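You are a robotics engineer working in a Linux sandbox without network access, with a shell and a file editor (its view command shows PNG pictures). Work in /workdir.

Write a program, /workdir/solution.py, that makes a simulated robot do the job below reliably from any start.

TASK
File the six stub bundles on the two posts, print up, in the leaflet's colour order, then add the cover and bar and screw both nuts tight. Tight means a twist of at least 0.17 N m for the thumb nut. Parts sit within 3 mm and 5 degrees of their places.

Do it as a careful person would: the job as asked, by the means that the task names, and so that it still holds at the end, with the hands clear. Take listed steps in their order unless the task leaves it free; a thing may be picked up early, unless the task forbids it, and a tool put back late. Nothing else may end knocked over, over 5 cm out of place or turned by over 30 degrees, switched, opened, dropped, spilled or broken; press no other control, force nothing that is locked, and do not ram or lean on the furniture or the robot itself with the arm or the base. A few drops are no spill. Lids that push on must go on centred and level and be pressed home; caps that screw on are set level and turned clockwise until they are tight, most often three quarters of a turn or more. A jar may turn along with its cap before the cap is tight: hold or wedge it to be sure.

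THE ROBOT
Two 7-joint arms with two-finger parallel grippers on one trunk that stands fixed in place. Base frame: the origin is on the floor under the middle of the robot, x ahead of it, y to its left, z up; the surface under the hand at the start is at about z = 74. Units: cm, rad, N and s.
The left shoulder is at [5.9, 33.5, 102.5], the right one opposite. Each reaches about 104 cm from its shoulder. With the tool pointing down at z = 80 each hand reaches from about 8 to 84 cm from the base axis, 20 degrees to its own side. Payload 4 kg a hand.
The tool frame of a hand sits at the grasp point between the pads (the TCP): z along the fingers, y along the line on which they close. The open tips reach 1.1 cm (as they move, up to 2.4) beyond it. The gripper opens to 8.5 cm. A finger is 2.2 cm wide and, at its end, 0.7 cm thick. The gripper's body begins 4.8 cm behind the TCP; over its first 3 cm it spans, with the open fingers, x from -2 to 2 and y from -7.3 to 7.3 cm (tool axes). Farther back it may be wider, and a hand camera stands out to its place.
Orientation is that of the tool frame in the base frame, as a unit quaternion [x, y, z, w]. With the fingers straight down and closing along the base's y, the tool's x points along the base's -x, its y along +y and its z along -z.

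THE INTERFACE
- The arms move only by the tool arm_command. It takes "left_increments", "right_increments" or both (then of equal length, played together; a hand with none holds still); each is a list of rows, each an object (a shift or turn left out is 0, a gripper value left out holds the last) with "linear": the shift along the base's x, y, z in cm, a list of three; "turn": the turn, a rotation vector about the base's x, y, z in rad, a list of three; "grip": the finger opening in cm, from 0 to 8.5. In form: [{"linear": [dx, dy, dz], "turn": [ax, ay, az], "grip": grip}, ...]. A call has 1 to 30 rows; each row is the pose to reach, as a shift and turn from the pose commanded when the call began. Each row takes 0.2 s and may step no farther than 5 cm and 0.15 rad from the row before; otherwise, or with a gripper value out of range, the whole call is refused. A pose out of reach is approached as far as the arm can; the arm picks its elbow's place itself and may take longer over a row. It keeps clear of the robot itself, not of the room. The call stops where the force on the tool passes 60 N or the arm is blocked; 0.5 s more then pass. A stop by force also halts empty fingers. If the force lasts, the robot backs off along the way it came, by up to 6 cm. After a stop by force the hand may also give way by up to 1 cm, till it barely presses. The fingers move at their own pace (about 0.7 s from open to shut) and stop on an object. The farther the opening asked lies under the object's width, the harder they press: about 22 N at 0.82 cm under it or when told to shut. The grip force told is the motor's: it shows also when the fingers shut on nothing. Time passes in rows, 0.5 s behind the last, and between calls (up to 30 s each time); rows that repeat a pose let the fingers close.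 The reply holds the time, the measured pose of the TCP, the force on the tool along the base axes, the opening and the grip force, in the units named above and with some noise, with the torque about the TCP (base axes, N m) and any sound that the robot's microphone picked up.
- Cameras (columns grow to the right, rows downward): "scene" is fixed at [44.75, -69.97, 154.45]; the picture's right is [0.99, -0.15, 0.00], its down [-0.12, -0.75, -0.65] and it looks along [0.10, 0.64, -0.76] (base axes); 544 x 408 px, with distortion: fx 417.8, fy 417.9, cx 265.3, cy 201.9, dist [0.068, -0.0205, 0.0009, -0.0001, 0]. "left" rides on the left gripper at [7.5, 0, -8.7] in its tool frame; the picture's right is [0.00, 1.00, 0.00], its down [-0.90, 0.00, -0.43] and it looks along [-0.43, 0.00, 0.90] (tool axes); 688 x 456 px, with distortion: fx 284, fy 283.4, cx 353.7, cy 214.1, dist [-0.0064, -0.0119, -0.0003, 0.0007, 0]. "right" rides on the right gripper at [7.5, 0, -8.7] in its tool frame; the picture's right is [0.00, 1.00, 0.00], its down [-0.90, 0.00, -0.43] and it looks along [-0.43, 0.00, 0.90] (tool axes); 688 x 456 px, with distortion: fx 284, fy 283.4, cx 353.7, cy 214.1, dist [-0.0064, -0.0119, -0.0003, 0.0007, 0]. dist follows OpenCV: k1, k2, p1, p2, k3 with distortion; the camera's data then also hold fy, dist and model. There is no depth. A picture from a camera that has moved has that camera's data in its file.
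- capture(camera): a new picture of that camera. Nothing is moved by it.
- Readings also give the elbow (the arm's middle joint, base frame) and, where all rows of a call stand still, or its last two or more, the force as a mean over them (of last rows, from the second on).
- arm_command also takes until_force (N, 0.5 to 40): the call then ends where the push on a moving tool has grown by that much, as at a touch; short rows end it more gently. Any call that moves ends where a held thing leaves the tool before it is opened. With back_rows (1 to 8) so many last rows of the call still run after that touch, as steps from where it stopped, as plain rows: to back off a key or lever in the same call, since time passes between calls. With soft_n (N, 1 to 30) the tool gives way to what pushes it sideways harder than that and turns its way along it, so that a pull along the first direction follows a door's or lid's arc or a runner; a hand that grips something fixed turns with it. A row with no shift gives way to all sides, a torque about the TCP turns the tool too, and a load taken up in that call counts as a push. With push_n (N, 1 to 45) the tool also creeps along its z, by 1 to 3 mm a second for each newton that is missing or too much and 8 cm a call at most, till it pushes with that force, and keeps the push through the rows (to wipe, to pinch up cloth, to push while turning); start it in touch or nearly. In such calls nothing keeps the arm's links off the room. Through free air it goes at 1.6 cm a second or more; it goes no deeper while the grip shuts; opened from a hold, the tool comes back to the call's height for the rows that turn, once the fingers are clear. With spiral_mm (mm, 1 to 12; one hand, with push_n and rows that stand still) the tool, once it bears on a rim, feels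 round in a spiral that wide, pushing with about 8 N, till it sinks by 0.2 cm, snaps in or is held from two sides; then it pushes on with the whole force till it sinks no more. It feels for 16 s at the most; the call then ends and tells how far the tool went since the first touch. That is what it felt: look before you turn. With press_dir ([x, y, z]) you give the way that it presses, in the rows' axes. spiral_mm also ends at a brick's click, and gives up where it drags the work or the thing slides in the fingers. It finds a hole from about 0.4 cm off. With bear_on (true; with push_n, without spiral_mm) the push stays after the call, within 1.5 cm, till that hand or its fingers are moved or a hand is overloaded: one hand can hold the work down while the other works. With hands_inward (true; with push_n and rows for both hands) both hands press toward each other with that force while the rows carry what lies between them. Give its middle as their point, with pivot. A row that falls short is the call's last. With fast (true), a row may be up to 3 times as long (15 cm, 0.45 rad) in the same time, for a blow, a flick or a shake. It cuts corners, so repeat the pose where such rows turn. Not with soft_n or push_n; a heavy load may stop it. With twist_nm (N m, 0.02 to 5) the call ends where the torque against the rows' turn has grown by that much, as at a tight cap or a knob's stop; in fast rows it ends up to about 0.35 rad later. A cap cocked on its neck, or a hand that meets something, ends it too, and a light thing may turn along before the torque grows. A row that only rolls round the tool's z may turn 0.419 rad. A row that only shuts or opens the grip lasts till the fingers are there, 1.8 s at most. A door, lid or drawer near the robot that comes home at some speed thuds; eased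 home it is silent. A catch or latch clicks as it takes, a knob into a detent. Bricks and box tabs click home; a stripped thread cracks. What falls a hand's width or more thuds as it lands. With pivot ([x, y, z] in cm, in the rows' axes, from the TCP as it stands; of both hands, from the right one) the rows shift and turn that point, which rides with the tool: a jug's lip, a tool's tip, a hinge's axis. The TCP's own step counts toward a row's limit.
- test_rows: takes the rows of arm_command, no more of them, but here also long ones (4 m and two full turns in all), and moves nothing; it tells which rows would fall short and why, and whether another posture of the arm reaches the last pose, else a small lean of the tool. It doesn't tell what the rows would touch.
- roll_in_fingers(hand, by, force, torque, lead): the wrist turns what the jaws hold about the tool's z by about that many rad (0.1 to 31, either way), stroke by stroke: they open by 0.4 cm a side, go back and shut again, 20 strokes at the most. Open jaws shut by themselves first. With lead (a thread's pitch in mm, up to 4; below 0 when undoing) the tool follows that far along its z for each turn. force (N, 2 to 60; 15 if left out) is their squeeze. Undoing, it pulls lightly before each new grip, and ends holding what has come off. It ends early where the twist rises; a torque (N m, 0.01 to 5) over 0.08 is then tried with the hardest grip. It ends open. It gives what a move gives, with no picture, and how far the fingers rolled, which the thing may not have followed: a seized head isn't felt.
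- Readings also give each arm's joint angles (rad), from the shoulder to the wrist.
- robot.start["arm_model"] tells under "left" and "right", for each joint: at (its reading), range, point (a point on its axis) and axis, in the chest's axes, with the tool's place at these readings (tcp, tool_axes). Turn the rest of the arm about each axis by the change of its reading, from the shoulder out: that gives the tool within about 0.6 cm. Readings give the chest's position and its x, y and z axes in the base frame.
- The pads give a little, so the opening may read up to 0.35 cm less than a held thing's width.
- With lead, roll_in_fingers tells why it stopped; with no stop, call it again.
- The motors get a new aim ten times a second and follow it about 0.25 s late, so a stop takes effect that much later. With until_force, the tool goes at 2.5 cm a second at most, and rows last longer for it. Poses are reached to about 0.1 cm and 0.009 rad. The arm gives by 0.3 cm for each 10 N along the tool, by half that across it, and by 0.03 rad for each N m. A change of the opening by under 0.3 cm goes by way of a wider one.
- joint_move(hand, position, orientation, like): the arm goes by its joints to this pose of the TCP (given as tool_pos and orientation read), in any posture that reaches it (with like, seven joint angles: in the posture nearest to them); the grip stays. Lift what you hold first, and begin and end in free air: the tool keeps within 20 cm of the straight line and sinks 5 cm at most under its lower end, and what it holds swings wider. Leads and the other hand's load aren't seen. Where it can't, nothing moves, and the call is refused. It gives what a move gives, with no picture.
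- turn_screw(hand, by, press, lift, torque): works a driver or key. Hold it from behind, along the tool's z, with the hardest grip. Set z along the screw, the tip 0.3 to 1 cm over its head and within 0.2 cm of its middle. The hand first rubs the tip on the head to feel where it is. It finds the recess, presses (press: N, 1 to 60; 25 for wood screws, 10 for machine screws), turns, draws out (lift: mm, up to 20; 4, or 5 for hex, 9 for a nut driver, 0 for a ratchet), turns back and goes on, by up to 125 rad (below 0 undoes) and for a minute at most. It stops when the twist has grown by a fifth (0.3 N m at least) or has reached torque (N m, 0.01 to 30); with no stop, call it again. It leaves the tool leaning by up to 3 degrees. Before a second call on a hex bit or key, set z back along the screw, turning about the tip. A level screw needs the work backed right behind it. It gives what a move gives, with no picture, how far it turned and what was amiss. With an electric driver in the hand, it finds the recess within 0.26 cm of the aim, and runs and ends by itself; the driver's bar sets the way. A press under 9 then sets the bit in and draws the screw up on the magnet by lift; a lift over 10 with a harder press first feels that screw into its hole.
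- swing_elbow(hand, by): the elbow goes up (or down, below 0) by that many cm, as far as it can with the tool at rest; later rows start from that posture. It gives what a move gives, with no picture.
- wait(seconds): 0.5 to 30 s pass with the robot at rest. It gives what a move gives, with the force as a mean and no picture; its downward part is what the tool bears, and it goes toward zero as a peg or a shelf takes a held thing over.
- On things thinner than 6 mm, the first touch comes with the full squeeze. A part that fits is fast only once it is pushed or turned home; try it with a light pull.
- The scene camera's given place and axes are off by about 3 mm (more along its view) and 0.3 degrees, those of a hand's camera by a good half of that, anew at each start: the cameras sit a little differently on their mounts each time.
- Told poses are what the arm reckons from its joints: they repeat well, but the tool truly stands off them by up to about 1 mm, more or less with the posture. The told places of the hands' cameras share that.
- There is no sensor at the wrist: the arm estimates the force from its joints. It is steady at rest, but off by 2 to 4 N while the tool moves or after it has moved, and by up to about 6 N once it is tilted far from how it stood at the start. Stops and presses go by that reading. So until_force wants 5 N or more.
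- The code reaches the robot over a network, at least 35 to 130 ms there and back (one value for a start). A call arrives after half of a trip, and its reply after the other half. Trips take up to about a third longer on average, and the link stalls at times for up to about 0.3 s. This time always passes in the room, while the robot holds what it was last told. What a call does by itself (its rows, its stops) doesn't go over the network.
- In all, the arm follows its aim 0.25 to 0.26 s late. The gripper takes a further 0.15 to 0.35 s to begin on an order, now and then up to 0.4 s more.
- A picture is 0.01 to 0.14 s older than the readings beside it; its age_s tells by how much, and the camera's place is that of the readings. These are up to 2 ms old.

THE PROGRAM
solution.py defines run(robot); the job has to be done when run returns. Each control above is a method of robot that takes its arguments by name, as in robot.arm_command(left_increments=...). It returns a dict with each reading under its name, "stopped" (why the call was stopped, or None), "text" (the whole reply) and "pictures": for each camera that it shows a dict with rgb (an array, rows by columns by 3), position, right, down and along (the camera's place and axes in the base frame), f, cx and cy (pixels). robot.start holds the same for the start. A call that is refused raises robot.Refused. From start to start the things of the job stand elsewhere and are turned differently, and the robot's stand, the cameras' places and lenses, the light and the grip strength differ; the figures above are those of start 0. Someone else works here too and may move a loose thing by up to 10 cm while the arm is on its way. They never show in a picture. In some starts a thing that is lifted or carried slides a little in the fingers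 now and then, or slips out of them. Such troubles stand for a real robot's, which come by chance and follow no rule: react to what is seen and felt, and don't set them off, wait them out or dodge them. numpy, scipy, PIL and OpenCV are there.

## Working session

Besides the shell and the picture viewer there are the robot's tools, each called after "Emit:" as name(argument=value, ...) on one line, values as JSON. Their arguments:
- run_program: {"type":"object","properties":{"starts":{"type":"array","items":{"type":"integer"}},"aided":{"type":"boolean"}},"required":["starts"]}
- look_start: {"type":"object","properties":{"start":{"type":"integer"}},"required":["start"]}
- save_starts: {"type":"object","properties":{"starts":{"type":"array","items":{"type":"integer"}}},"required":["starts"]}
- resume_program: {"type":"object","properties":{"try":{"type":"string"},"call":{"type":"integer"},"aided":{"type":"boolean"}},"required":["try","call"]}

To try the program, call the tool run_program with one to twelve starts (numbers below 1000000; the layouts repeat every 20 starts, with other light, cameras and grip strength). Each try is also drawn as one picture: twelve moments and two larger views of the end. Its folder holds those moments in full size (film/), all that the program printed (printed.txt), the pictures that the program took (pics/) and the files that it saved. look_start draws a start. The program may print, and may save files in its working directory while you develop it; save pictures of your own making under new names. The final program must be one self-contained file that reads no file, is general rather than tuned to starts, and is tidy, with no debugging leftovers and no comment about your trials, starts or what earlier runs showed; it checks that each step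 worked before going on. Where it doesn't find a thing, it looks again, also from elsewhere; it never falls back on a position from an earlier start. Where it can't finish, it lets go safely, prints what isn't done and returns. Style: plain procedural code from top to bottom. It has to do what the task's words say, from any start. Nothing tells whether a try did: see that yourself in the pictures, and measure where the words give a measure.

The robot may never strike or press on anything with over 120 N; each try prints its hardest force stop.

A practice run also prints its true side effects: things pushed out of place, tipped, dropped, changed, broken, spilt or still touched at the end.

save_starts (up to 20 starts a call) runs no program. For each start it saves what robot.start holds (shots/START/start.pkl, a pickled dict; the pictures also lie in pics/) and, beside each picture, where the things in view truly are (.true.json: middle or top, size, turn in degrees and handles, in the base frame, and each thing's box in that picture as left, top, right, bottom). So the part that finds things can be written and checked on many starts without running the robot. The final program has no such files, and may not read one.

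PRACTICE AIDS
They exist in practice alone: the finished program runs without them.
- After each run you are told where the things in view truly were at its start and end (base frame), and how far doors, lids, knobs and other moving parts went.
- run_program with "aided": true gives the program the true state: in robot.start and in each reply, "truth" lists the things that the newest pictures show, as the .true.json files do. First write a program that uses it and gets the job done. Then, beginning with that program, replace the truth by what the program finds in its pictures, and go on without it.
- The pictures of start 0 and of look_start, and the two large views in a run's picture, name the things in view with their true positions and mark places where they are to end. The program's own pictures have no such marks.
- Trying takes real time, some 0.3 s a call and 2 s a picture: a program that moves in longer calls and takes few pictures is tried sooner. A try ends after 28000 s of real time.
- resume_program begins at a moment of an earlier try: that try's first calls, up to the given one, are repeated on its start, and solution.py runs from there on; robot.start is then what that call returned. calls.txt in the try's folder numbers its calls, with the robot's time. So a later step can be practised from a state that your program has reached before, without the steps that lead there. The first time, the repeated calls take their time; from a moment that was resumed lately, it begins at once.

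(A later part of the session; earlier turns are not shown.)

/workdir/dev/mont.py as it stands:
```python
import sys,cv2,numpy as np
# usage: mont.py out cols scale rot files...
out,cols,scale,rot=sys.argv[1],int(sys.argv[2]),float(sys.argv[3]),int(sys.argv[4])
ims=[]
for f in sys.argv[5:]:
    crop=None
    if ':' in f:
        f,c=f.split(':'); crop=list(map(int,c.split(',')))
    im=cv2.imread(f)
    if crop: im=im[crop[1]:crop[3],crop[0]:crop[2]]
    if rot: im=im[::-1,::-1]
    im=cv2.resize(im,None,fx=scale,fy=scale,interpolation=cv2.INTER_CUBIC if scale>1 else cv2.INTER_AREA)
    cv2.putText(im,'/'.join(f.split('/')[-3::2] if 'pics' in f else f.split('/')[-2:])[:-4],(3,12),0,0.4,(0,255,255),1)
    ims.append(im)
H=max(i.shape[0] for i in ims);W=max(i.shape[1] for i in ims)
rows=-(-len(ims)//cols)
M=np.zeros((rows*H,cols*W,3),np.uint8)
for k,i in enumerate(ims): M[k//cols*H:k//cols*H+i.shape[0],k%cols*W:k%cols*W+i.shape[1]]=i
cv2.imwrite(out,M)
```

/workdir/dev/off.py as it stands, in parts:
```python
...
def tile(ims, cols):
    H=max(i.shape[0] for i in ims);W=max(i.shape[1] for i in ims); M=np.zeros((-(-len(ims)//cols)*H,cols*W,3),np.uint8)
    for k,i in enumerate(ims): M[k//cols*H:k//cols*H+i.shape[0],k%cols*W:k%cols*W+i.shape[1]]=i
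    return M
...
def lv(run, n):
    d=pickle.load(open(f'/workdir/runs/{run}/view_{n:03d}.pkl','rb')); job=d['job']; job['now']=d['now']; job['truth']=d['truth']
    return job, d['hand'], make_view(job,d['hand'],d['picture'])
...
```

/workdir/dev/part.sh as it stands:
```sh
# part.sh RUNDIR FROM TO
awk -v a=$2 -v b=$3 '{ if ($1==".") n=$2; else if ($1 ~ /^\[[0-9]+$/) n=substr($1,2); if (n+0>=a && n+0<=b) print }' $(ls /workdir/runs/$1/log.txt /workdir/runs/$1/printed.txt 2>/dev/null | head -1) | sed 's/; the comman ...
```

View /workdir/runs/011_start120/o002_c067_part_blue.jpg

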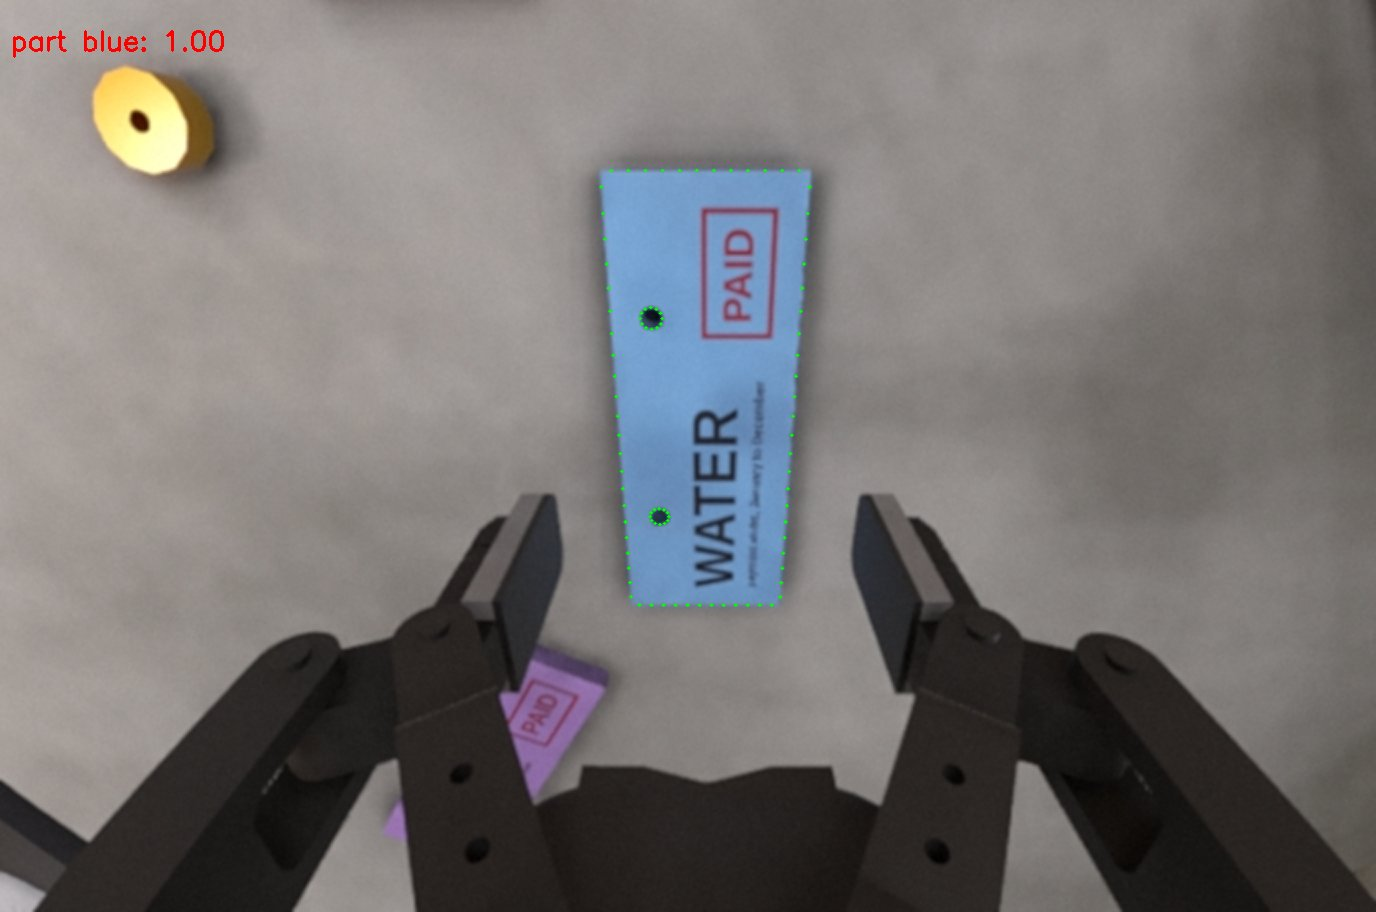

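```bash
cd /workdir; grep -h "calibration" runs/01*/log.txt runs/010*/printed.txt 2>/dev/null | cut -c1-120 | sed 's/^\[[0-9]* [0-9]*s\] //' 
```

```text
calibration left [-0.08  0.13  0.1  -0.15  0.15 -0.02  0.23  0.09  0.9 ]
calibration right [ 0.01 -0.23 -0.05  0.15 -0.04  0.05 -0.54 -0.65 -1.28]
calibration left [ 0.21  0.01  0.03 -0.09 -0.02  0.   -0.32 -0.87 -0.94]
calibration right [ 0.06  0.09 -0.05  0.03  0.17  0.02 -0.11 -0.56 -0.59]
calibration left [ 0.22  0.05 -0.03  0.03 -0.3   0.    0.04 -0.12 -1.18]
calibration right [ 0.23  0.09 -0.05  0.1   0.02  0.16  0.56  0.65 -0.99]
calibration left [ 0.23 -0.2  -0.34 -0.04 -0.06 -0.11  0.67  0.33  0.28]
calibration right [ 0.09 -0.19 -0.32 -0.13  0.04 -0.06  0.2  -0.12 -2.28]
calibration left [ 0.32 -0.08  0.07  0.11 -0.01  0.17 -0.18 -0.88  0.48]
calibration right [-0.17  0.19 -0.2  -0.4   0.12 -0.02  0.45 -1.84  1.73]
calibration left [-0.06 -0.07 -0.25 -0.   -0.15 -0.08 -0.32 -0.06 -1.8 ]
calibration right [ 0.1   0.2   0.28 -0.11  0.14 -0.15  0.37 -0.83 -0.19]
calibration left [ 0.06  0.04  0.18  0.02  0.03  0.05 -0.04 -0.88 -0.91]
calibration right [-0.01 -0.23 -0.18  0.13 -0.13 -0.07 -0.27  0.16 -3.17]
calibration left [ 0.04 -0.11 -0.29 -0.16 -0.11 -0.19  0.33  0.23 -0.24]
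calibration right [ 0.17 -0.21 -0.    0.24 -0.   -0.36  0.38 -0.31 -1.6 ]
calibration left [-0.01 -0.06 -0.23 -0.11 -0.14 -0.06  0.15 -0.72 -0.94]
calibration right [ 0.25 -0.06 -0.36  0.18 -0.22 -0.01 -0.38 -0.31 -1.45]
calibration left [ 0.37 -0.32 -0.08  0.02 -0.31  0.13  0.03 -1.01 -0.33]
calibration right [-0.01  0.01 -0.04  0.23 -0.01 -0.05 -0.39 -0.06 -1.84]
calibration left [ 0.02 -0.03  0.19  0.25 -0.19  0.16  0.29  0.18 -1.62]
calibration right [-0.18  0.08 -0.02  0.15 -0.04  0.08  0.13 -1.75 -1.3 ]
calibration left [-0.06 -0.29  0.06  0.08 -0.04  0.21  0.35 -0.57 -2.06]
calibration right [ 0.06  0.   -0.12  0.09 -0.03  0.09  0.25  0.41 -1.14]
calibration left [ 0.23  0.28  0.07  0.25 -0.12  0.06  0.41  0.44 -0.22]
calibration right [ 0.04 -0.24 -0.03  0.23 -0.07 -0.03 -0.29 -0.11 -1.58]
calibration left [-0.12 -0.16  0.01  0.17  0.09 -0.02  0.23 -0.99 -0.97]
calibration right [-0.13  0.02 -0.43 -0.07 -0.26  0.02  0.92 -1.06 -0.13]
calibration left [ 0.01 -0.51 -0.01 -0.15 -0.09  0.25 -0.08 -0.49 -1.31]
calibration right [-0.3   0.16  0.01  0.2   0.06 -0.04 -0.15 -1.04 -0.74]
calibration left [ 0.18  0.05 -0.08  0.34 -0.15  0.07 -0.58  0.19 -0.95]
calibration right [-0.04  0.16 -0.65  0.21  0.29  0.05  0.22  0.25  0.08]
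calibration left [ 0.19  0.17  0.02  0.01 -0.34  0.24  0.03 -0.74 -1.46]
calibration right [-0.11  0.12 -0.21 -0.1  -0.06 -0.11 -0.03 -0.4   0.1 ]
calibration left [ 0.02 -0.26  0.07  0.11  0.01  0.19  0.11 -0.59  0.34]
calibration right [-0.19 -0.04 -0.26  0.25 -0.16  0.15 -0.12  0.59 -1.41]
calibration left [ 0.26  0.19  0.16  0.27 -0.17  0.11  0.05  1.45 -2.46]
calibration right [-0.05  0.31 -0.3  -0.52 -0.09 -0.12  0.61 -3.92  4.06]
calibration left [ 0.15 -0.02 -0.12  0.05 -0.13  0.17 -0.02 -0.37 -0.46]
calibration right [-0.03  0.06  0.07  0.05 -0.16 -0.15  0.06 -1.2  -0.9 ]
calibration left [-0.2   0.03 -0.09  0.25 -0.07 -0.06 -1.05 -1.35 -1.4 ]
calibration right [ 0.05  0.18 -0.07  0.15  0.17 -0.03  0.01 -0.62  0.32]
calibration left [-0.11 -0.01  0.07  0.02 -0.17 -0.2   0.87 -0.62 -0.52]
calibration right [ 0.04  0.13 -0.36  0.14 -0.09 -0.14  0.25  0.28 -2.24]
calibration left [ 0.21  0.03  0.05  0.15 -0.22  0.09  0.25 -0.34 -1.61]
calibration right [-0.17 -0.29 -0.25 -0.13 -0.11 -0.02  0.09  0.13 -2.98]
```

```bash
cd /workdir; grep -n "add_part bar" runs/011_start133/log.txt; awk '/add_part bar/{f=1} f' runs/011_start133/log.txt | sed 's/; the commanded.*//; s/^    //' | cut -c1-200 | head -120
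```

```text
576:[490 792s] =========== add_part bar
[490 792s] =========== add_part bar
[490 792s] grasp bar left [79.91 27.18 77.68] lean [ 0.42 -3.41  0.  ] yaw 97 0.0s
. 491 park>travel r [36.06, -49.04, 102.47] w7.12 g0 F[1.8, -0.6, -0.3] Tz-0.05 q7=0.50 796.1s  
. 492 approach>travel l [79.51, 27.14, 83.61] w6.00 g0 F[0.9, -0.8, 0.8] Tz-0.02 q7=1.43 801.0s  
[493 801s] fit_part bar (80.26 27.10 75.88 y97.2 t0.0) b0.85 moved 0.27 TRUE clamp  [80.3, 27.3] top75.7 y-83.0 t0
[493 801s] grasp bar left [80.13 27.08 77.68] lean [ 0.43 -3.41  0.  ] yaw 97 0.0s
. 494 pick_up>travel l [80.05, 27.06, 79.21] w2.92 g0 F[1.3, -2.1, 0.1] Tz-0.09 q7=1.42 802.6s  
. 495 carry>pick_up l [80.11, 27.12, 77.63] w2.92 g0 F[1.2, -3.0, 1.6] Tz-0.20 q7=1.43 804.4s  
. 496 close_on>set_grip l [80.12, 27.12, 77.64] w1.59 g26 F[1.3, -2.5, 1.9] Tz-0.18 q7=1.43 805.6s  
[497 806s] fit_load bar held [ 0.   -0.02  1.82] [-3.42 -0.64 -0.05] (80.24 27.13 75.82 y97.1 t0.6) TRUE clamp  [80.2, 27.3] top75.7 y-83.0 t0
. 498 carry>pick_up l [80.08, 27.15, 81.02] w1.59 g27 F[0.9, -2.2, -0.6] Tz0.02 q7=1.42 807.2s  
. 499 find_posts>travel l [57.66, 0.53, 86.89] w1.59 g26 F[0.7, -3.3, 0.4] Tz0.01 q7=1.69 810.2s  
. 500 let_go>set_grip l [57.72, 0.6, 86.87] w2.92 g0 F[2.1, -2.8, 0.3] Tz-0.02 q7=1.68 811.4s  
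[500 811s] DROPPED bar near
bar: dropped on purpose
. 501 look_at>travel l [65.52, 5.81, 88.47] w8.53 g0 F[1.9, -2.5, -0.8] Tz-0.16 q7=1.85 812.9s  
[502 813s] sighting file (63.73 3.13 75.49 y-118.8 t0.0) 0.6s
[502 813s] lies_at bar False TRUE red fi [63.9, 3.2] top81.1 y-118.0 t0
. 503 look_at>travel l [62.31, 4.4, 94.65] w8.53 g0 F[1.0, -2.2, 1.3] Tz-0.14 q7=2.05 814.8s  
. 505 look_at>travel l [65.6, -8.33, 92.61] w8.53 g0 F[1.0, -1.9, 1.2] Tz-0.21 q7=2.04 816.3s  
. 507 look_at>travel l [53.66, 13.1, 91.61] w8.53 g0 F[0.9, -2.7, -0.4] Tz-0.03 q7=2.34 818.7s  
[508 819s] sighting bar False 5.4s
[508 819s] ASKEW bar (81.56 11.24 76.07 y80.5 t45.6) 43.5s
[508 819s] AROUND bar ('(81.12 11.56 76.18 y82.2 t47.2)', 'TRUE cover  [76.0, 26.8] top75.2 y-83.0 t0')
. 509 look_at>travel l [80.97, 15.83, 96.61] w8.53 g0 F[1.3, -1.3, -0.3] Tz-0.25 q7=2.43 851.1s  
. 511 look_at>travel l [82.3, 3.95, 96.36] w8.53 g0 F[1.4, -1.7, -0.1] Tz0.02 q7=2.35 852.6s  
. 513 look_at>travel l [76.51, 24.49, 92.94] w8.53 g0 F[1.7, -1.1, -0.3] Tz-0.02 q7=2.54 854.6s  
[514 855s] sighting bar False 5.2s
[514 855s] ASKEW bar (82.59 4.06 75.17 y90.8 t69.3) 40.6s
[514 855s] AROUND bar ('(82.23 3.94 76.02 y91.7 t68.8)', 'TRUE blue s [63.9, 3.2] top76.3 y-119.0 t0')
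. 515 look_at>travel l [81.19, 8.3, 96.38] w8.53 g0 F[2.3, -2.0, 3.1] Tz0.03 q7=2.48 886.4s  
. 517 look_at>travel l [81.57, -3.1, 96.5] w8.53 g0 F[2.7, -2.4, 0.7] Tz-0.08 q7=2.36 888.1s  
. 519 look_at>travel l [77.73, 17.51, 92.25] w8.53 g0 F[2.1, -0.9, 1.5] Tz-0.24 q7=2.54 890.1s  
[520 890s] sighting bar False 3.6s
[520 890s] ASKEW bar (81.51 10.10 77.38 y78.8 t63.4) 40.5s
[520 890s] AROUND bar ('(82.05 9.99 75.93 y86.8 t66.7)', 'TRUE cover  [76.0, 26.8] top75.2 y-83.0 t0')
[520 890s] no grasp bar 1.4s
[520 890s] DRAG bar left [82.07  3.68 79.54] [-7.  0.  0.] 0.6s
. 521 drag_clear>travel l [81.3, 5.37, 83.17] w1.00 g0 F[2.3, -1.2, 1.4] Tz0.04 q7=-0.05 925.8s  
[522 926s] REFUSED arm_command row 1 steps farther than a row can; nothing moved
bar: row 1 steps farther than a row can; nothing moved
. 523 recover>rise l [81.2, 5.38, 86.78] w1.00 g0 F[1.6, -1.9, 1.8] Tz0.03 q7=0.03 926.9s  
. 524 look_at>travel l [61.08, 4.62, 88.51] w8.48 g0 F[0.1, -3.1, 0.8] Tz-0.08 q7=0.29 928.7s  
[525 929s] sighting file (63.89 3.16 75.50 y-118.4 t0.0) 0.4s
[525 929s] lies_at bar False TRUE red fi [63.9, 3.2] top81.1 y-118.0 t0
. 526 look_at>travel l [75.28, 13.84, 95.37] w8.48 g0 F[0.8, -1.9, 0.4] Tz-0.06 q7=0.39 931.3s  
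. 528 look_at>travel l [83.28, 22.63, 93.44] w8.48 g0 F[2.2, -1.1, -0.5] Tz0.07 q7=0.63 933.0s  
. 530 look_at>travel l [69.76, 4.55, 92.86] w8.48 g0 F[0.2, -1.0, 1.8] Tz-0.21 q7=0.58 935.2s  
[531 935s] sighting bar False 3.9s
[531 935s] ASKEW bar (83.31 2.73 74.74 y91.5 t87.1) 26.2s
[531 935s] AROUND bar ('(83.21 2.86 74.55 y91.3 t94.9)', 'TRUE two-po [63.9, 3.2] top82.8 y-118.0 t0')
. 532 look_at>travel l [76.65, 8.78, 93.52] w8.48 g0 F[1.3, -2.0, 1.8] Tz-0.14 q7=0.69 966.5s  
. 534 look_at>travel l [86.0, 13.49, 93.2] w8.48 g0 F[2.7, -2.1, -0.1] Tz-0.05 q7=0.91 968.2s  
. 536 look_at>travel l [69.56, 2.17, 91.28] w8.48 g0 F[0.8, -1.6, 2.2] Tz-0.05 q7=0.90 970.1s  
[537 970s] sighting bar False 3.9s
[537 970s] ASKEW bar (91.53 24.96 76.08 y-134.7 t73.7) 25.6s
[537 970s] AROUND bar ('(91.53 24.96 76.08 y-134.7 t73.7)', 'TRUE cover  [76.0, 26.8] top75.2 y-83.0 t0')
. 538 look_at>travel l [83.27, 30.12, 94.48] w8.48 g0 F[1.1, -1.9, 0.6] Tz0.03 q7=1.03 1002.7s  
. 540 look_at>travel l [91.71, 33.29, 96.01] w8.48 g0 F[2.6, -0.7, 1.3] Tz-0.09 q7=1.20 1004.2s  
. 542 look_at>travel l [77.19, 24.48, 92.08] w8.48 g0 F[1.9, -0.7, 0.6] Tz-0.14 q7=1.25 1006.9s  
[543 1007s] sighting bar False 5.4s
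[543 1007s] ASKEW bar False 32.3s
[543 1007s] AROUND bar False
. 544 survey>travel l [64.01, 13.95, 104.01] w8.48 g0 F[2.2, -3.0, 0.4] Tz-0.10 q7=2.81 1040.5s  
. 546 survey>travel l [40.97, 14.0, 107.96] w8.48 g0 F[1.1, -1.6, -0.5] Tz-0.11 q7=2.68 1042.6s  
. 548 survey>travel l [52.0, 38.04, 106.05] w8.48 g0 F[3.0, -2.7, 1.0] Tz-0.01 q7=2.79 1045.5s  
. 550 park>travel l [36.02, 48.96, 102.58] w8.48 g0 F[2.1, -2.0, -0.7] Tz-0.10 q7=2.49 1047.4s  
. 551 survey>travel r [60.48, -18.37, 103.74] w8.53 g0 F[0.1, -1.1, -1.0] Tz0.04 q7=2.24 1052.3s  
. 552 survey>travel r [64.03, -13.97, 104.03] w8.53 g0 F[1.1, -0.5, -0.7] Tz0.21 q7=2.54 1053.6s  
. 554 survey>travel r [40.95, -14.0, 107.99] w8.53 g0 F[0.6, 0.3, -0.5] Tz0.01 q7=2.50 1055.8s  
. 556 survey>travel r [51.98, -38.03, 105.97] w8.53 g0 F[0.4, -0.6, -0.4] Tz-0.05 q7=2.54 1058.1s  
[557 1058s] sighting bar False 20.0s
. 558 survey>travel r [66.04, -29.99, 96.01] w8.53 g0 F[0.1, 0.2, -0.3] Tz0.15 q7=2.41 1080.0s  
. 560 survey>travel r [62.03, -4.02, 96.01] w8.53 g0 F[0.5, 0.2, -1.1] Tz0.06 q7=2.00 1082.1s  
. 562 survey>travel r [39.97, -8.02, 100.02] w8.53 g0 F[0.7, 0.1, -1.7] Tz0.06 q7=1.24 1084.3s  
. 564 survey>travel r [39.99, -40.02, 100.02] w8.53 g0 F[0.9, -0.4, 0.0] Tz0.02 q7=1.76 1086.8s  
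. 566 park>travel r [36.04, -49.01, 102.51] w8.53 g0 F[1.4, -0.8, -0.3] Tz-0.10 q7=1.79 1088.3s  
. 567 survey>travel l [65.99, 30.08, 95.95] w8.48 g0 F[0.4, -1.8, 2.1] Tz-0.06 q7=2.75 1091.6s  
. 569 survey>travel l [62.13, 3.93, 96.05] w8.48 g0 F[2.3, -2.2, 2.1] Tz-0.27 q7=2.27 1094.5s  
. 571 survey>travel l [39.93, 8.03, 99.99] w8.48 g0 F[0.7, -3.7, 1.0] Tz-0.10 q7=1.47 1096.6s  
. 573 survey>travel l [39.97, 40.04, 99.98] w8.48 g0 F[-0.1, -2.4, 1.5] Tz-0.06 q7=1.93 1099.1s  
[574 1099s] sighting bar False 36.7s
[574 1099s] ASKEW bar (82.50 -17.96 75.95 y101.0 t48.0) 223.4s
. 575 park>travel l [36.0, 49.02, 102.5] w8.48 g0 F[1.4, -4.1, -0.6] Tz0.02 q7=2.09 1130.5s  
. 576 look_at>travel r [80.7, -24.0, 95.76] w8.53 g0 F[0.8, 0.2, -0.1] Tz0.03 q7=1.86 1134.0s  
. 578 look_at>travel r [72.38, -26.66, 92.98] w8.53 g0 F[2.3, 0.5, -0.8] Tz0.14 q7=1.96 1135.5s  
. 580 look_at>travel r [86.54, -15.09, 97.12] w8.53 g0 F[-0.6, 0.4, 0.3] Tz0.06 q7=1.93 1137.4s  
[581 1137s] sighting bar False 6.3s
[581 1137s] ASKEW bar (83.95 -18.57 76.06 y92.0 t1.8) 40.3s
[581 1137s] AROUND bar ('(83.92 -18.73 76.24 y93.0 t15.0)', 'TRUE thumb  [62.2, -29.0] top75.4 y-163.0 t0')
[581 1137s] no grasp bar 8.1s
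[581 1137s] DRAG bar left [ 83.27 -15.11  79.37] [-11.59   3.11   0.  ] 0.8s
. 582 park>travel r [36.01, -48.97, 102.45] w8.53 g0 F[1.1, 0.9, -0.2] Tz0.07 q7=1.97 1171.2s  
. 583 drag_clear>travel l [82.8, -14.54, 81.92] w1.00 g0 F[3.1, -2.8, 0.5] Tz-0.07 q7=-0.38 1176.4s  
. 584 drag_clear>feel_down l [82.76, -14.63, 78.57] w0.96 g0 F[0.8, -3.2, 2.2] Tz-0.01 q7=-0.33 1180.2s  
[584 1180s] felt 75.76 drag_clear
. 585 approach>drag_clear l [71.65, -11.46, 76.85] w0.96 g0 F[10.3, -2.4, 8.2] Tz-0.12 q7=0.27 1185.6s  
. 586 drag_clear>rise l [71.17, -11.42, 86.45] w1.00 g0 F[4.6, -2.2, -0.2] Tz-0.03 q7=0.12 1186.9s  
. 587 park>rise l [71.26, -11.44, 87.24] w1.00 g0 F[3.6, -2.5, -0.1] Tz0.01 q7=0.11 1187.9s  
. 588 park>travel l [35.98, 48.97, 102.42] w1.00 g0 F[2.0, -0.5, 1.1] Tz-0.08 q7=0.39 1191.9s  
. 589 look_at>travel r [74.96, -20.63, 96.28] w8.53 g0 F[1.2, 0.0, -1.6] Tz0.09 q7=2.04 1195.2s  
. 591 look_at>travel r [64.47, -26.5, 93.24] w8.53 g0 F[1.2, 0.3, -0.4] Tz0.16 q7=2.15 1197.2s  
. 593 look_at>travel r [78.85, -9.41, 95.87] w8.53 g0 F[-0.4, -1.2, -0.3] Tz0.20 q7=2.08 1199.4s  
[594 1199s] sighting bar False 6.7s
[594 1199s] ASKEW bar (82.84 -8.86 76.28 y86.7 t65.6) 48.6s
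[594 1199s] AROUND bar ('(82.97 -8.52 76.07 y87.1 t67.1)', 'TRUE two-po [63.9, 3.2] top82.8 y-118.0 t0')
. 595 look_at>travel r [81.52, -14.06, 96.16] w8.53 g0 F[1.4, 0.6, 0.6] Tz-0.03 q7=2.13 1230.6s  
. 597 look_at>travel r [76.07, -20.5, 92.65] w8.53 g0 F[1.1, -0.4, -0.1] Tz0.03 q7=2.25 1232.2s  
. 599 look_at>travel r [83.97, -2.67, 96.79] w8.53 g0 F[0.0, 1.3, 0.8] Tz-0.05 q7=2.17 1234.1s  
[600 1234s] sighting bar False 5.8s
[600 1234s] ASKEW bar (83.73 -16.37 76.74 y98.5 t72.8) 42.1s
[600 1234s] AROUND bar ('(84.08 -15.99 75.84 y96.5 t70.7)', 'TRUE thumb  [62.2, -29.0] top75.4 y-163.0 t0')
. 601 look_at>travel r [82.72, -21.08, 96.1] w8.53 g0 F[-0.7, 1.3, -0.1] Tz0.03 q7=2.21 1266.1s  
. 603 look_at>travel r [76.99, -27.83, 92.52] w8.53 g0 F[0.4, -0.8, -1.5] Tz-0.14 q7=2.34 1267.8s  
. 605 look_at>travel r [85.48, -9.25, 96.35] w8.53 g0 F[0.7, 1.4, 0.0] Tz-0.03 q7=2.25 1269.9s  
[606 1270s] sighting bar False 6.7s
[606 1270s] ASKEW bar (83.76 -14.66 76.56 y86.4 t74.6) 41.3s
[606 1270s] AROUND bar ('(84.04 -14.38 75.77 y88.9 t73.7)', 'TRUE thumb  [62.2, -29.0] top75.4 y-163.0 t0')
[606 1270s] no grasp bar 1.3s
[606 1270s] DRAG bar right [ 84.38 -23.7   80.18] [-11.59   3.11   0.  ] 0.8s
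```

```bash
cd /workdir; ls runs/011_start133/pics | sed -n 1,3p; ls runs/011_start133/pics | grep -E '^50[2468]'; cd runs/011_start133/pics; python /workdir/dev/mont.py /workdir/m1.png 2 1 0 $(ls | grep -E '^50[2468].*png')
```

```text
000_left.json
000_left.png
000_right.jsonTraceback (most recent call last):
  File "/workdir/dev/mont.py", line 15, in <module>
    H=max(i.shape[0] for i in ims);W=max(i.shape[1] for i in ims)
ValueError: max() iterable argument is empty
```

```bash
cd /workdir/dev; cat > t15.py <<'EOF'
from off import *
run=sys.argv[1]; ns=list(map(int,sys.argv[2:]))
cv2.imwrite('/workdir/m1.png', tile([np.ascontiguousarray(lv(run,n)[2]['lens']['rgb'][:,:,::-1]) for n in ns],2))
EOF
python t15.py 011_start133 502 504 506 508
```

```text
(no output)
```

View /workdir/m1.png

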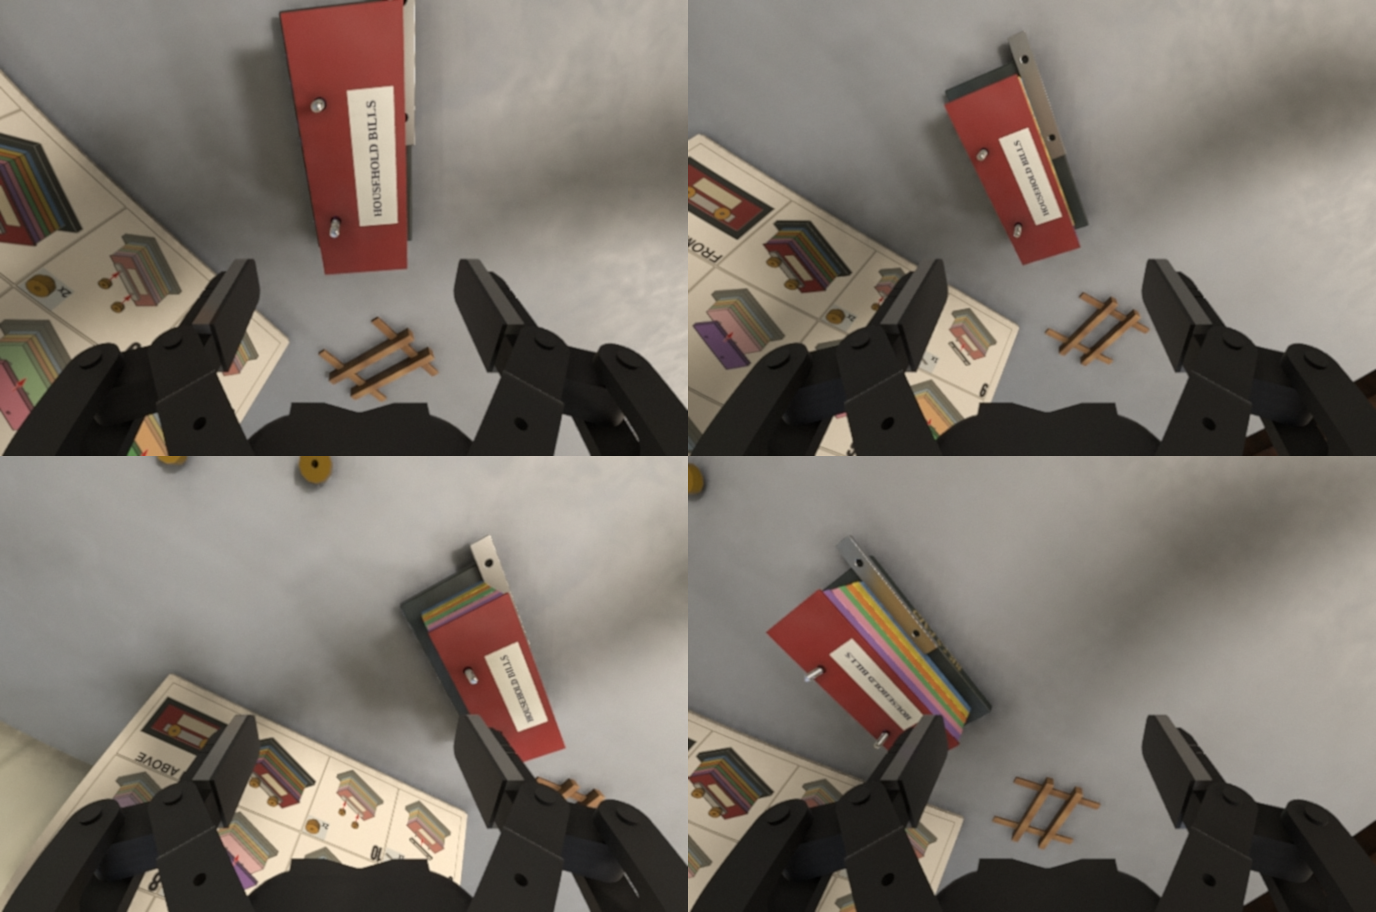

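View /workdir/runs/011_start129/film.png

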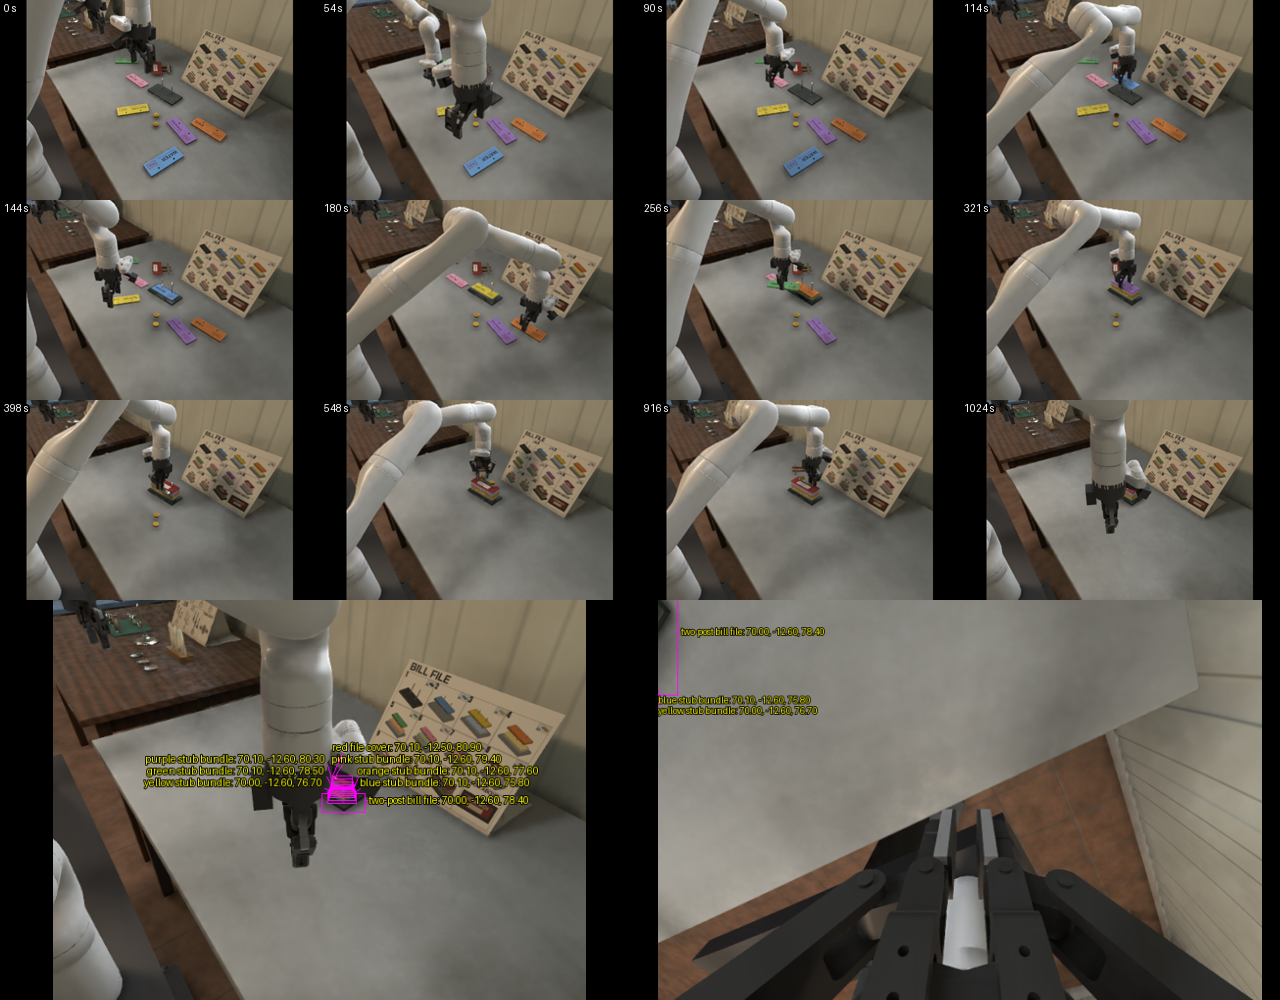

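```bash
cd /workdir; grep -n "did not close\|add_part yellow\|add_part orange" runs/011_start129/log.txt; awk '/add_part yellow/{f=1} /add_part orange/{f=0} f' runs/011_start129/log.txt | sed 's/; the commanded.*//; s/^    //' | cut -c1-180 | head -32; echo; awk '/add_part yellow/{f=1} /add_part orange/{f=0} f' runs/011_start124/log.txt | sed 's/; the commanded.*//; s/^    //' | cut -c1-180 | head -60
```

```text
66:[61 122s] =========== add_part yellow
76:yellow: the fingers did not close on it
107:[93 172s] =========== add_part orange
[61 122s] =========== add_part yellow
[61 122s] grasp yellow right [ 49.67 -13.5   76.03] lean [ 0. -0.  0.] yaw 158 0.0s
. 62 approach>travel r [49.7, -13.52, 81.95] w6.93 g0 F[0.4, 0.4, 0.6] Tz0.03 q7=-0.88 126.7s  
[63 127s] fit_part yellow (49.75 -13.66 74.95 y157.6 t0.2) b1.00 moved 0.18 TRUE yellow [49.8, -13.7] top74.9 y158.0 t0
[63 127s] grasp yellow right [ 49.75 -13.66  76.03] lean [ 0. -0.  0.] yaw 158 0.0s
[63 127s] ink 0.270
. 64 pick_up>travel r [49.73, -13.74, 77.8] w6.93 g0 F[0.6, -0.6, -1.3] Tz0.00 q7=-0.87 128.1s  
. 65 carry>pick_up r [49.74, -13.55, 75.65] w6.93 g0 F[-0.4, -0.9, 1.3] Tz-0.14 q7=-0.87 130.9s stopped in row 10 (right hand): touch
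. 66 carry>pick_up r [49.78, -13.73, 75.98] w6.93 g0 F[-0.2, -0.4, 0.1] Tz-0.06 q7=-0.87 131.8s  
. 67 close_on>set_grip r [49.8, -13.7, 76.15] w4.75 g1 F[-0.2, 0.1, 3.3] Tz-0.01 q7=-0.87 133.2s  
yellow: the fingers did not close on it
. 68 recover>rise r [49.75, -13.74, 86.66] w4.73 g0 F[0.7, -0.4, -1.5] Tz-0.11 q7=-0.85 134.7s  
. 69 look_at>travel r [67.48, -11.05, 88.41] w8.51 g0 F[-0.5, -0.7, -0.2] Tz0.14 q7=-0.89 136.4s  
[70 136s] sighting file (69.95 -12.65 75.41 y-80.4 t0.0) 0.8s
[70 136s] lies_at yellow False TRUE blue s [70.0, -12.6] top76.3 y-81.0 t0
. 71 look_at>travel r [44.38, -10.93, 94.91] w8.51 g0 F[1.1, -0.2, -0.7] Tz0.01 q7=-1.02 139.5s  
. 73 look_at>travel r [54.66, -1.24, 91.96] w8.51 g0 F[1.0, 0.3, -0.7] Tz0.48 q7=-1.20 141.4s  
. 75 look_at>travel r [38.5, -20.83, 91.9] w8.51 g0 F[0.7, 0.3, -1.9] Tz0.12 q7=-1.12 143.7s  
[76 144s] sighting yellow (50.23 -4.65 74.85 y157.9 t0.0) 0.1s
[76 144s] AROUND yellow ('(50.22 -4.68 74.89 y157.8 t0.3)', 'TRUE yellow [50.2, -4.6] top74.9 y158.0 t0')
[76 144s] grasp yellow right [50.22 -4.68 76.03] lean [ 0. -0.  0.] yaw 158 0.0s
. 77 approach>travel r [50.22, -4.68, 81.99] w6.93 g0 F[-0.2, -0.1, -1.2] Tz0.16 q7=-1.01 146.1s  
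[78 146s] fit_part yellow (50.23 -4.65 74.93 y157.9 t0.1) b1.00 moved 0.03 TRUE yellow [50.2, -4.6] top74.9 y158.0 t0
[78 146s] grasp yellow right [50.23 -4.65 76.03] lean [ 0. -0.  0.] yaw 158 0.0s
[78 146s] ink 0.270
. 79 pick_up>travel r [50.17, -4.69, 77.9] w6.93 g0 F[-0.1, 0.2, -0.7] Tz0.16 q7=-1.00 147.5s  
. 80 carry>pick_up r [50.24, -4.53, 75.65] w6.93 g1 F[-0.3, 0.6, 0.5] Tz0.00 q7=-1.00 150.6s stopped in row 11 (right hand): touch
. 81 carry>pick_up r [50.27, -4.72, 76.02] w6.93 g0 F[0.8, -0.7, -1.3] Tz-0.05 q7=-1.02 151.5s  
. 82 close_on>set_grip r [50.28, -4.72, 76.02] w5.61 g20 F[1.1, -1.0, -0.8] Tz-0.07 q7=-1.02 152.7s  
[83 153s] fit_load yellow held [-0.04 -0.01  1.05] [-0.03 -0.37 -0.23] (50.25 -4.70 74.97 y157.7 t0.1) TRUE yellow [50.2, -4.7] top74.9 y158.0 t0
. 84 carry>pick_up r [50.23, -4.75, 79.52] w5.61 g20 F[-0.1, 0.1, -0.8] Tz-0.09 q7=-1.01 154.2s  
. 85 look_beside_load>travel r [80.79, -13.04, 87.0] w5.61 g21 F[0.2, -0.8, -0.2] Tz0.33 q7=1.40 159.1s  

[59 103s] =========== add_part yellow
[59 103s] grasp yellow right [58.38 15.74 76.07] lean [ 0. -0.  0.] yaw 177 0.0s
. 60 approach>travel r [58.65, 14.4, 86.61] w6.99 g0 F[0.2, 0.3, 0.1] Tz-0.14 q7=-0.70 107.8s  
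. 61 approach>travel r [58.41, 15.72, 82.06] w6.99 g0 F[-0.4, -1.1, 0.6] Tz-0.24 q7=-0.84 109.1s  
[62 109s] fit_part yellow (58.38 15.68 75.01 y176.8 t0.0) b1.00 moved 0.07 TRUE yellow [58.4, 15.7] top74.9 y177.0 t0
[62 109s] grasp yellow right [58.38 15.68 76.07] lean [ 0. -0.  0.] yaw 177 0.0s
[62 109s] ink 0.231
. 63 pick_up>travel r [58.39, 15.69, 77.97] w6.99 g0 F[1.0, 0.0, 0.6] Tz-0.21 q7=-0.85 110.5s  
. 64 carry>pick_up r [58.37, 15.66, 75.64] w6.97 g0 F[0.1, 0.6, 1.3] Tz-0.21 q7=-0.85 113.5s stopped in row 11 (right hand): touch
. 65 carry>pick_up r [58.39, 15.73, 75.98] w6.97 g0 F[0.6, 0.0, 0.2] Tz-0.35 q7=-0.85 114.3s  
. 66 close_on>set_grip r [58.38, 15.75, 76.01] w5.59 g36 F[1.5, -0.6, 1.5] Tz-0.20 q7=-0.85 116.2s  
[67 116s] fit_load yellow held [0.05 0.07 1.  ] [-0.08 -0.12  0.12] (58.42 15.68 75.01 y176.8 t0.1) TRUE yellow [58.4, 15.7] top74.9 y177.0 t0
. 68 carry>pick_up r [58.35, 15.74, 79.47] w5.59 g36 F[-0.1, 0.0, -0.6] Tz-0.24 q7=-0.84 117.5s  
. 69 look_beside_load>travel r [64.53, -19.29, 86.67] w5.59 g35 F[0.6, -0.5, -0.3] Tz-0.17 q7=1.93 122.3s  
. 70 look_beside_load>travel r [65.41, -24.87, 86.61] w5.59 g37 F[0.4, 0.4, -1.1] Tz-0.14 q7=2.39 123.7s  
[71 124s] fit_load yellow held [0.05 0.08 1.01] [-0.04 -0.27  0.16] (65.37 -24.79 85.60 y-11.9 t0.3) TRUE yellow [65.4, -24.9] top85.5 y-12.0 t0
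[71 124s] fit_file (65.62 -13.69 75.43 y-11.5 t0.0) b0.74 moved 0.06 TRUE two-po [65.6, -13.8] top82.8 y-11.0 t0
. 72 find_posts>find_posts r [65.7, -13.82, 86.32] w5.59 g36 F[-0.4, 0.0, 0.2] Tz0.01 q7=2.28 125.1s  
. 73 find_posts>centre_on r [65.65, -13.74, 85.1] w5.59 g36 F[0.8, 0.6, -0.6] Tz-0.19 q7=2.27 126.0s  
. 74 find_posts>find_posts r [65.6, -13.8, 84.09] w5.59 g36 F[-0.1, -0.3, -0.2] Tz-0.10 q7=2.25 128.2s  
. 75 carry>slide_down r [65.67, -13.78, 78.74] w5.59 g36 F[-0.7, -0.1, 0.5] Tz-0.21 q7=2.23 132.1s stopped in row 16 (right hand): touch
. 76 carry>slide_down r [65.67, -13.77, 78.74] w5.59 g36 F[-0.9, 0.1, 1.1] Tz-0.20 q7=2.23 133.4s stopped in row 2 (right hand): touch
. 77 carry>slide_down r [65.67, -13.78, 78.91] w5.59 g36 F[-0.8, 0.6, 0.2] Tz-0.13 q7=2.23 134.2s  
. 78 carry>slide_down r [65.7, -13.74, 78.72] w5.59 g36 F[-6.0, -1.5, 11.2] Tz-0.08 q7=2.23 135.3s  
. 79 carry>slide_down r [65.7, -13.74, 78.72] w5.59 g36 F[-2.9, -1.0, 7.9] Tz-0.04 q7=2.23 136.1s  
. 80 carry>slide_down r [65.7, -13.74, 78.72] w5.59 g36 F[-7.4, -2.8, 19.5] Tz-0.05 q7=2.24 137.1s  
. 81 carry>slide_down r [65.7, -13.73, 78.72] w5.59 g37 F[-4.4, -2.0, 16.3] Tz-0.03 q7=2.24 137.8s  
. 82 carry>slide_down r [65.71, -13.73, 78.71] w5.59 g36 F[-3.0, 0.0, 1.5] Tz-0.15 q7=2.23 139.3s stopped in row 2 (right hand): touch
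. 83 carry>slide_down r [65.71, -13.82, 78.82] w5.59 g36 F[1.0, 0.9, -0.3] Tz-0.20 q7=2.23 140.0s  
. 84 carry>slide_down r [65.67, -13.78, 78.71] w5.59 g37 F[-5.2, -1.3, 10.9] Tz-0.17 q7=2.23 141.2s  
. 85 carry>slide_down r [65.69, -13.8, 78.71] w5.59 g36 F[-3.6, 0.7, 8.0] Tz-0.20 q7=2.24 142.0s  
. 86 carry>slide_down r [65.7, -13.8, 78.7] w5.59 g37 F[-8.1, -1.0, 19.7] Tz-0.19 q7=2.24 142.9s  
yellow: it jammed on the posts
. 87 recover>rise r [65.67, -13.99, 85.34] w5.59 g36 F[0.3, 0.4, 0.2] Tz-0.18 q7=2.29 144.2s  
. 88 put_down>travel r [50.0, -0.03, 79.25] w5.59 g36 F[-0.3, 0.0, -0.4] Tz-0.17 q7=1.96 147.4s  
. 89 recover>put_down r [50.01, 0.02, 76.4] w5.59 g36 F[1.1, -0.3, 0.6] Tz-0.25 q7=1.94 150.0s stopped in row 10 (right hand): touch
. 90 let_go>set_grip r [50.0, 0.01, 76.4] w6.99 g0 F[1.8, -0.5, 0.3] Tz-0.25 q7=1.94 151.2s  
. 91 recover>put_down r [50.02, -0.03, 80.34] w6.99 g0 F[0.2, -0.4, 0.6] Tz-0.14 q7=1.97 152.2s  
. 92 look_at>travel r [67.55, -16.04, 88.47] w8.49 g0 F[-0.6, 0.1, 1.3] Tz-0.08 q7=1.75 154.4s  
[93 154s] sighting file (65.60 -13.70 75.45 y-11.3 t0.0) 0.6s
[93 154s] lies_at yellow False TRUE blue s [65.7, -13.8] top76.3 y-11.0 t0
. 94 look_at>travel r [54.41, -3.93, 94.97] w8.49 g0 F[-0.2, 0.5, 0.4] Tz-0.24 q7=1.52 157.0s  
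. 96 look_at>travel r [40.91, -9.77, 92.01] w8.49 g0 F[1.1, -0.5, -0.8] Tz-0.27 q7=1.21 158.7s  
. 98 look_at>travel r [63.27, 0.92, 91.9] w8.49 g0 F[-0.9, -0.5, 0.7] Tz-0.15 q7=1.16 160.9s  
[99 161s] sighting yellow (50.05 -0.01 74.98 y0.0 t0.0) 0.2s
[99 161s] AROUND yellow ('(50.04 0.02 74.93 y-0.0 t0.5)', 'TRUE yellow [50.0, 0.0] top74.9 y0.0 t0')
[99 161s] grasp yellow right [50.04  0.02 76.07] lean [ 0. -0.  0.] yaw 180 0.0s
. 100 approach>travel r [50.08, 0.01, 82.15] w6.88 g0 F[0.1, 0.5, -0.4] Tz-0.10 q7=-0.73 165.0s  
[101 165s] fit_part yellow (50.07 -0.02 74.98 y-0.1 t0.0) b0.99 moved 0.05 TRUE yellow [50.0, 0.0] top74.9 y0.0 t0
[101 165s] grasp yellow right [50.07 -0.02 76.07] lean [ 0. -0.  0.] yaw 180 0.0s
[101 165s] ink 0.258
. 102 pick_up>travel r [50.01, -0.0, 77.93] w6.88 g0 F[-0.8, -0.1, -0.1] Tz-0.06 q7=-0.73 166.2s  
. 103 carry>pick_up r [50.08, -0.04, 75.67] w6.88 g0 F[-0.7, -1.3, 1.9] Tz0.00 q7=-0.73 169.2s stopped in row 11 (right hand): touch
. 104 carry>pick_up r [50.09, -0.0, 75.99] w6.88 g0 F[-0.2, -1.4, 0.1] Tz-0.13 q7=-0.73 169.9s  
. 105 close_on>set_grip r [50.09, -0.0, 76.0] w5.59 g29 F[0.0, -1.7, 0.3] Tz-0.12 q7=-0.73 171.1s  
[106 171s] fit_load yellow held [-0.02  0.06  1.  ] [  0.2   -0.15 179.74] (50.07 -0.06 75.00 y-0.1 t0.0) TRUE yellow [50.0, 0.0] top74.9 y0.0 t0
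. 107 carry>pick_up r [50.13, -0.01, 79.55] w5.59 g30 F[0.3, -0.4, -0.9] Tz-0.11 q7=-0.73 172.4s  
. 108 look_beside_load>travel r [65.84, -2.53, 86.64] w5.59 g30 F[0.0, 0.5, -1.2] Tz-0.22 q7=-0.69 174.1s  
[109 174s] fit_load yellow held [-0.02  0.06  1.01] [  0.24  -0.   179.7 ] (65.80 -2.58 85.63 y-11.3 t0.1) TRUE yellow [65.8, -2.5] top85.5 y-11.0 t0
[109 174s] fit_file (65.57 -13.76 75.45 y-11.4 t0.0) b0.59 moved 0.08 TRUE two-po [65.6, -13.8] top82.8 y-11.0 t0
```

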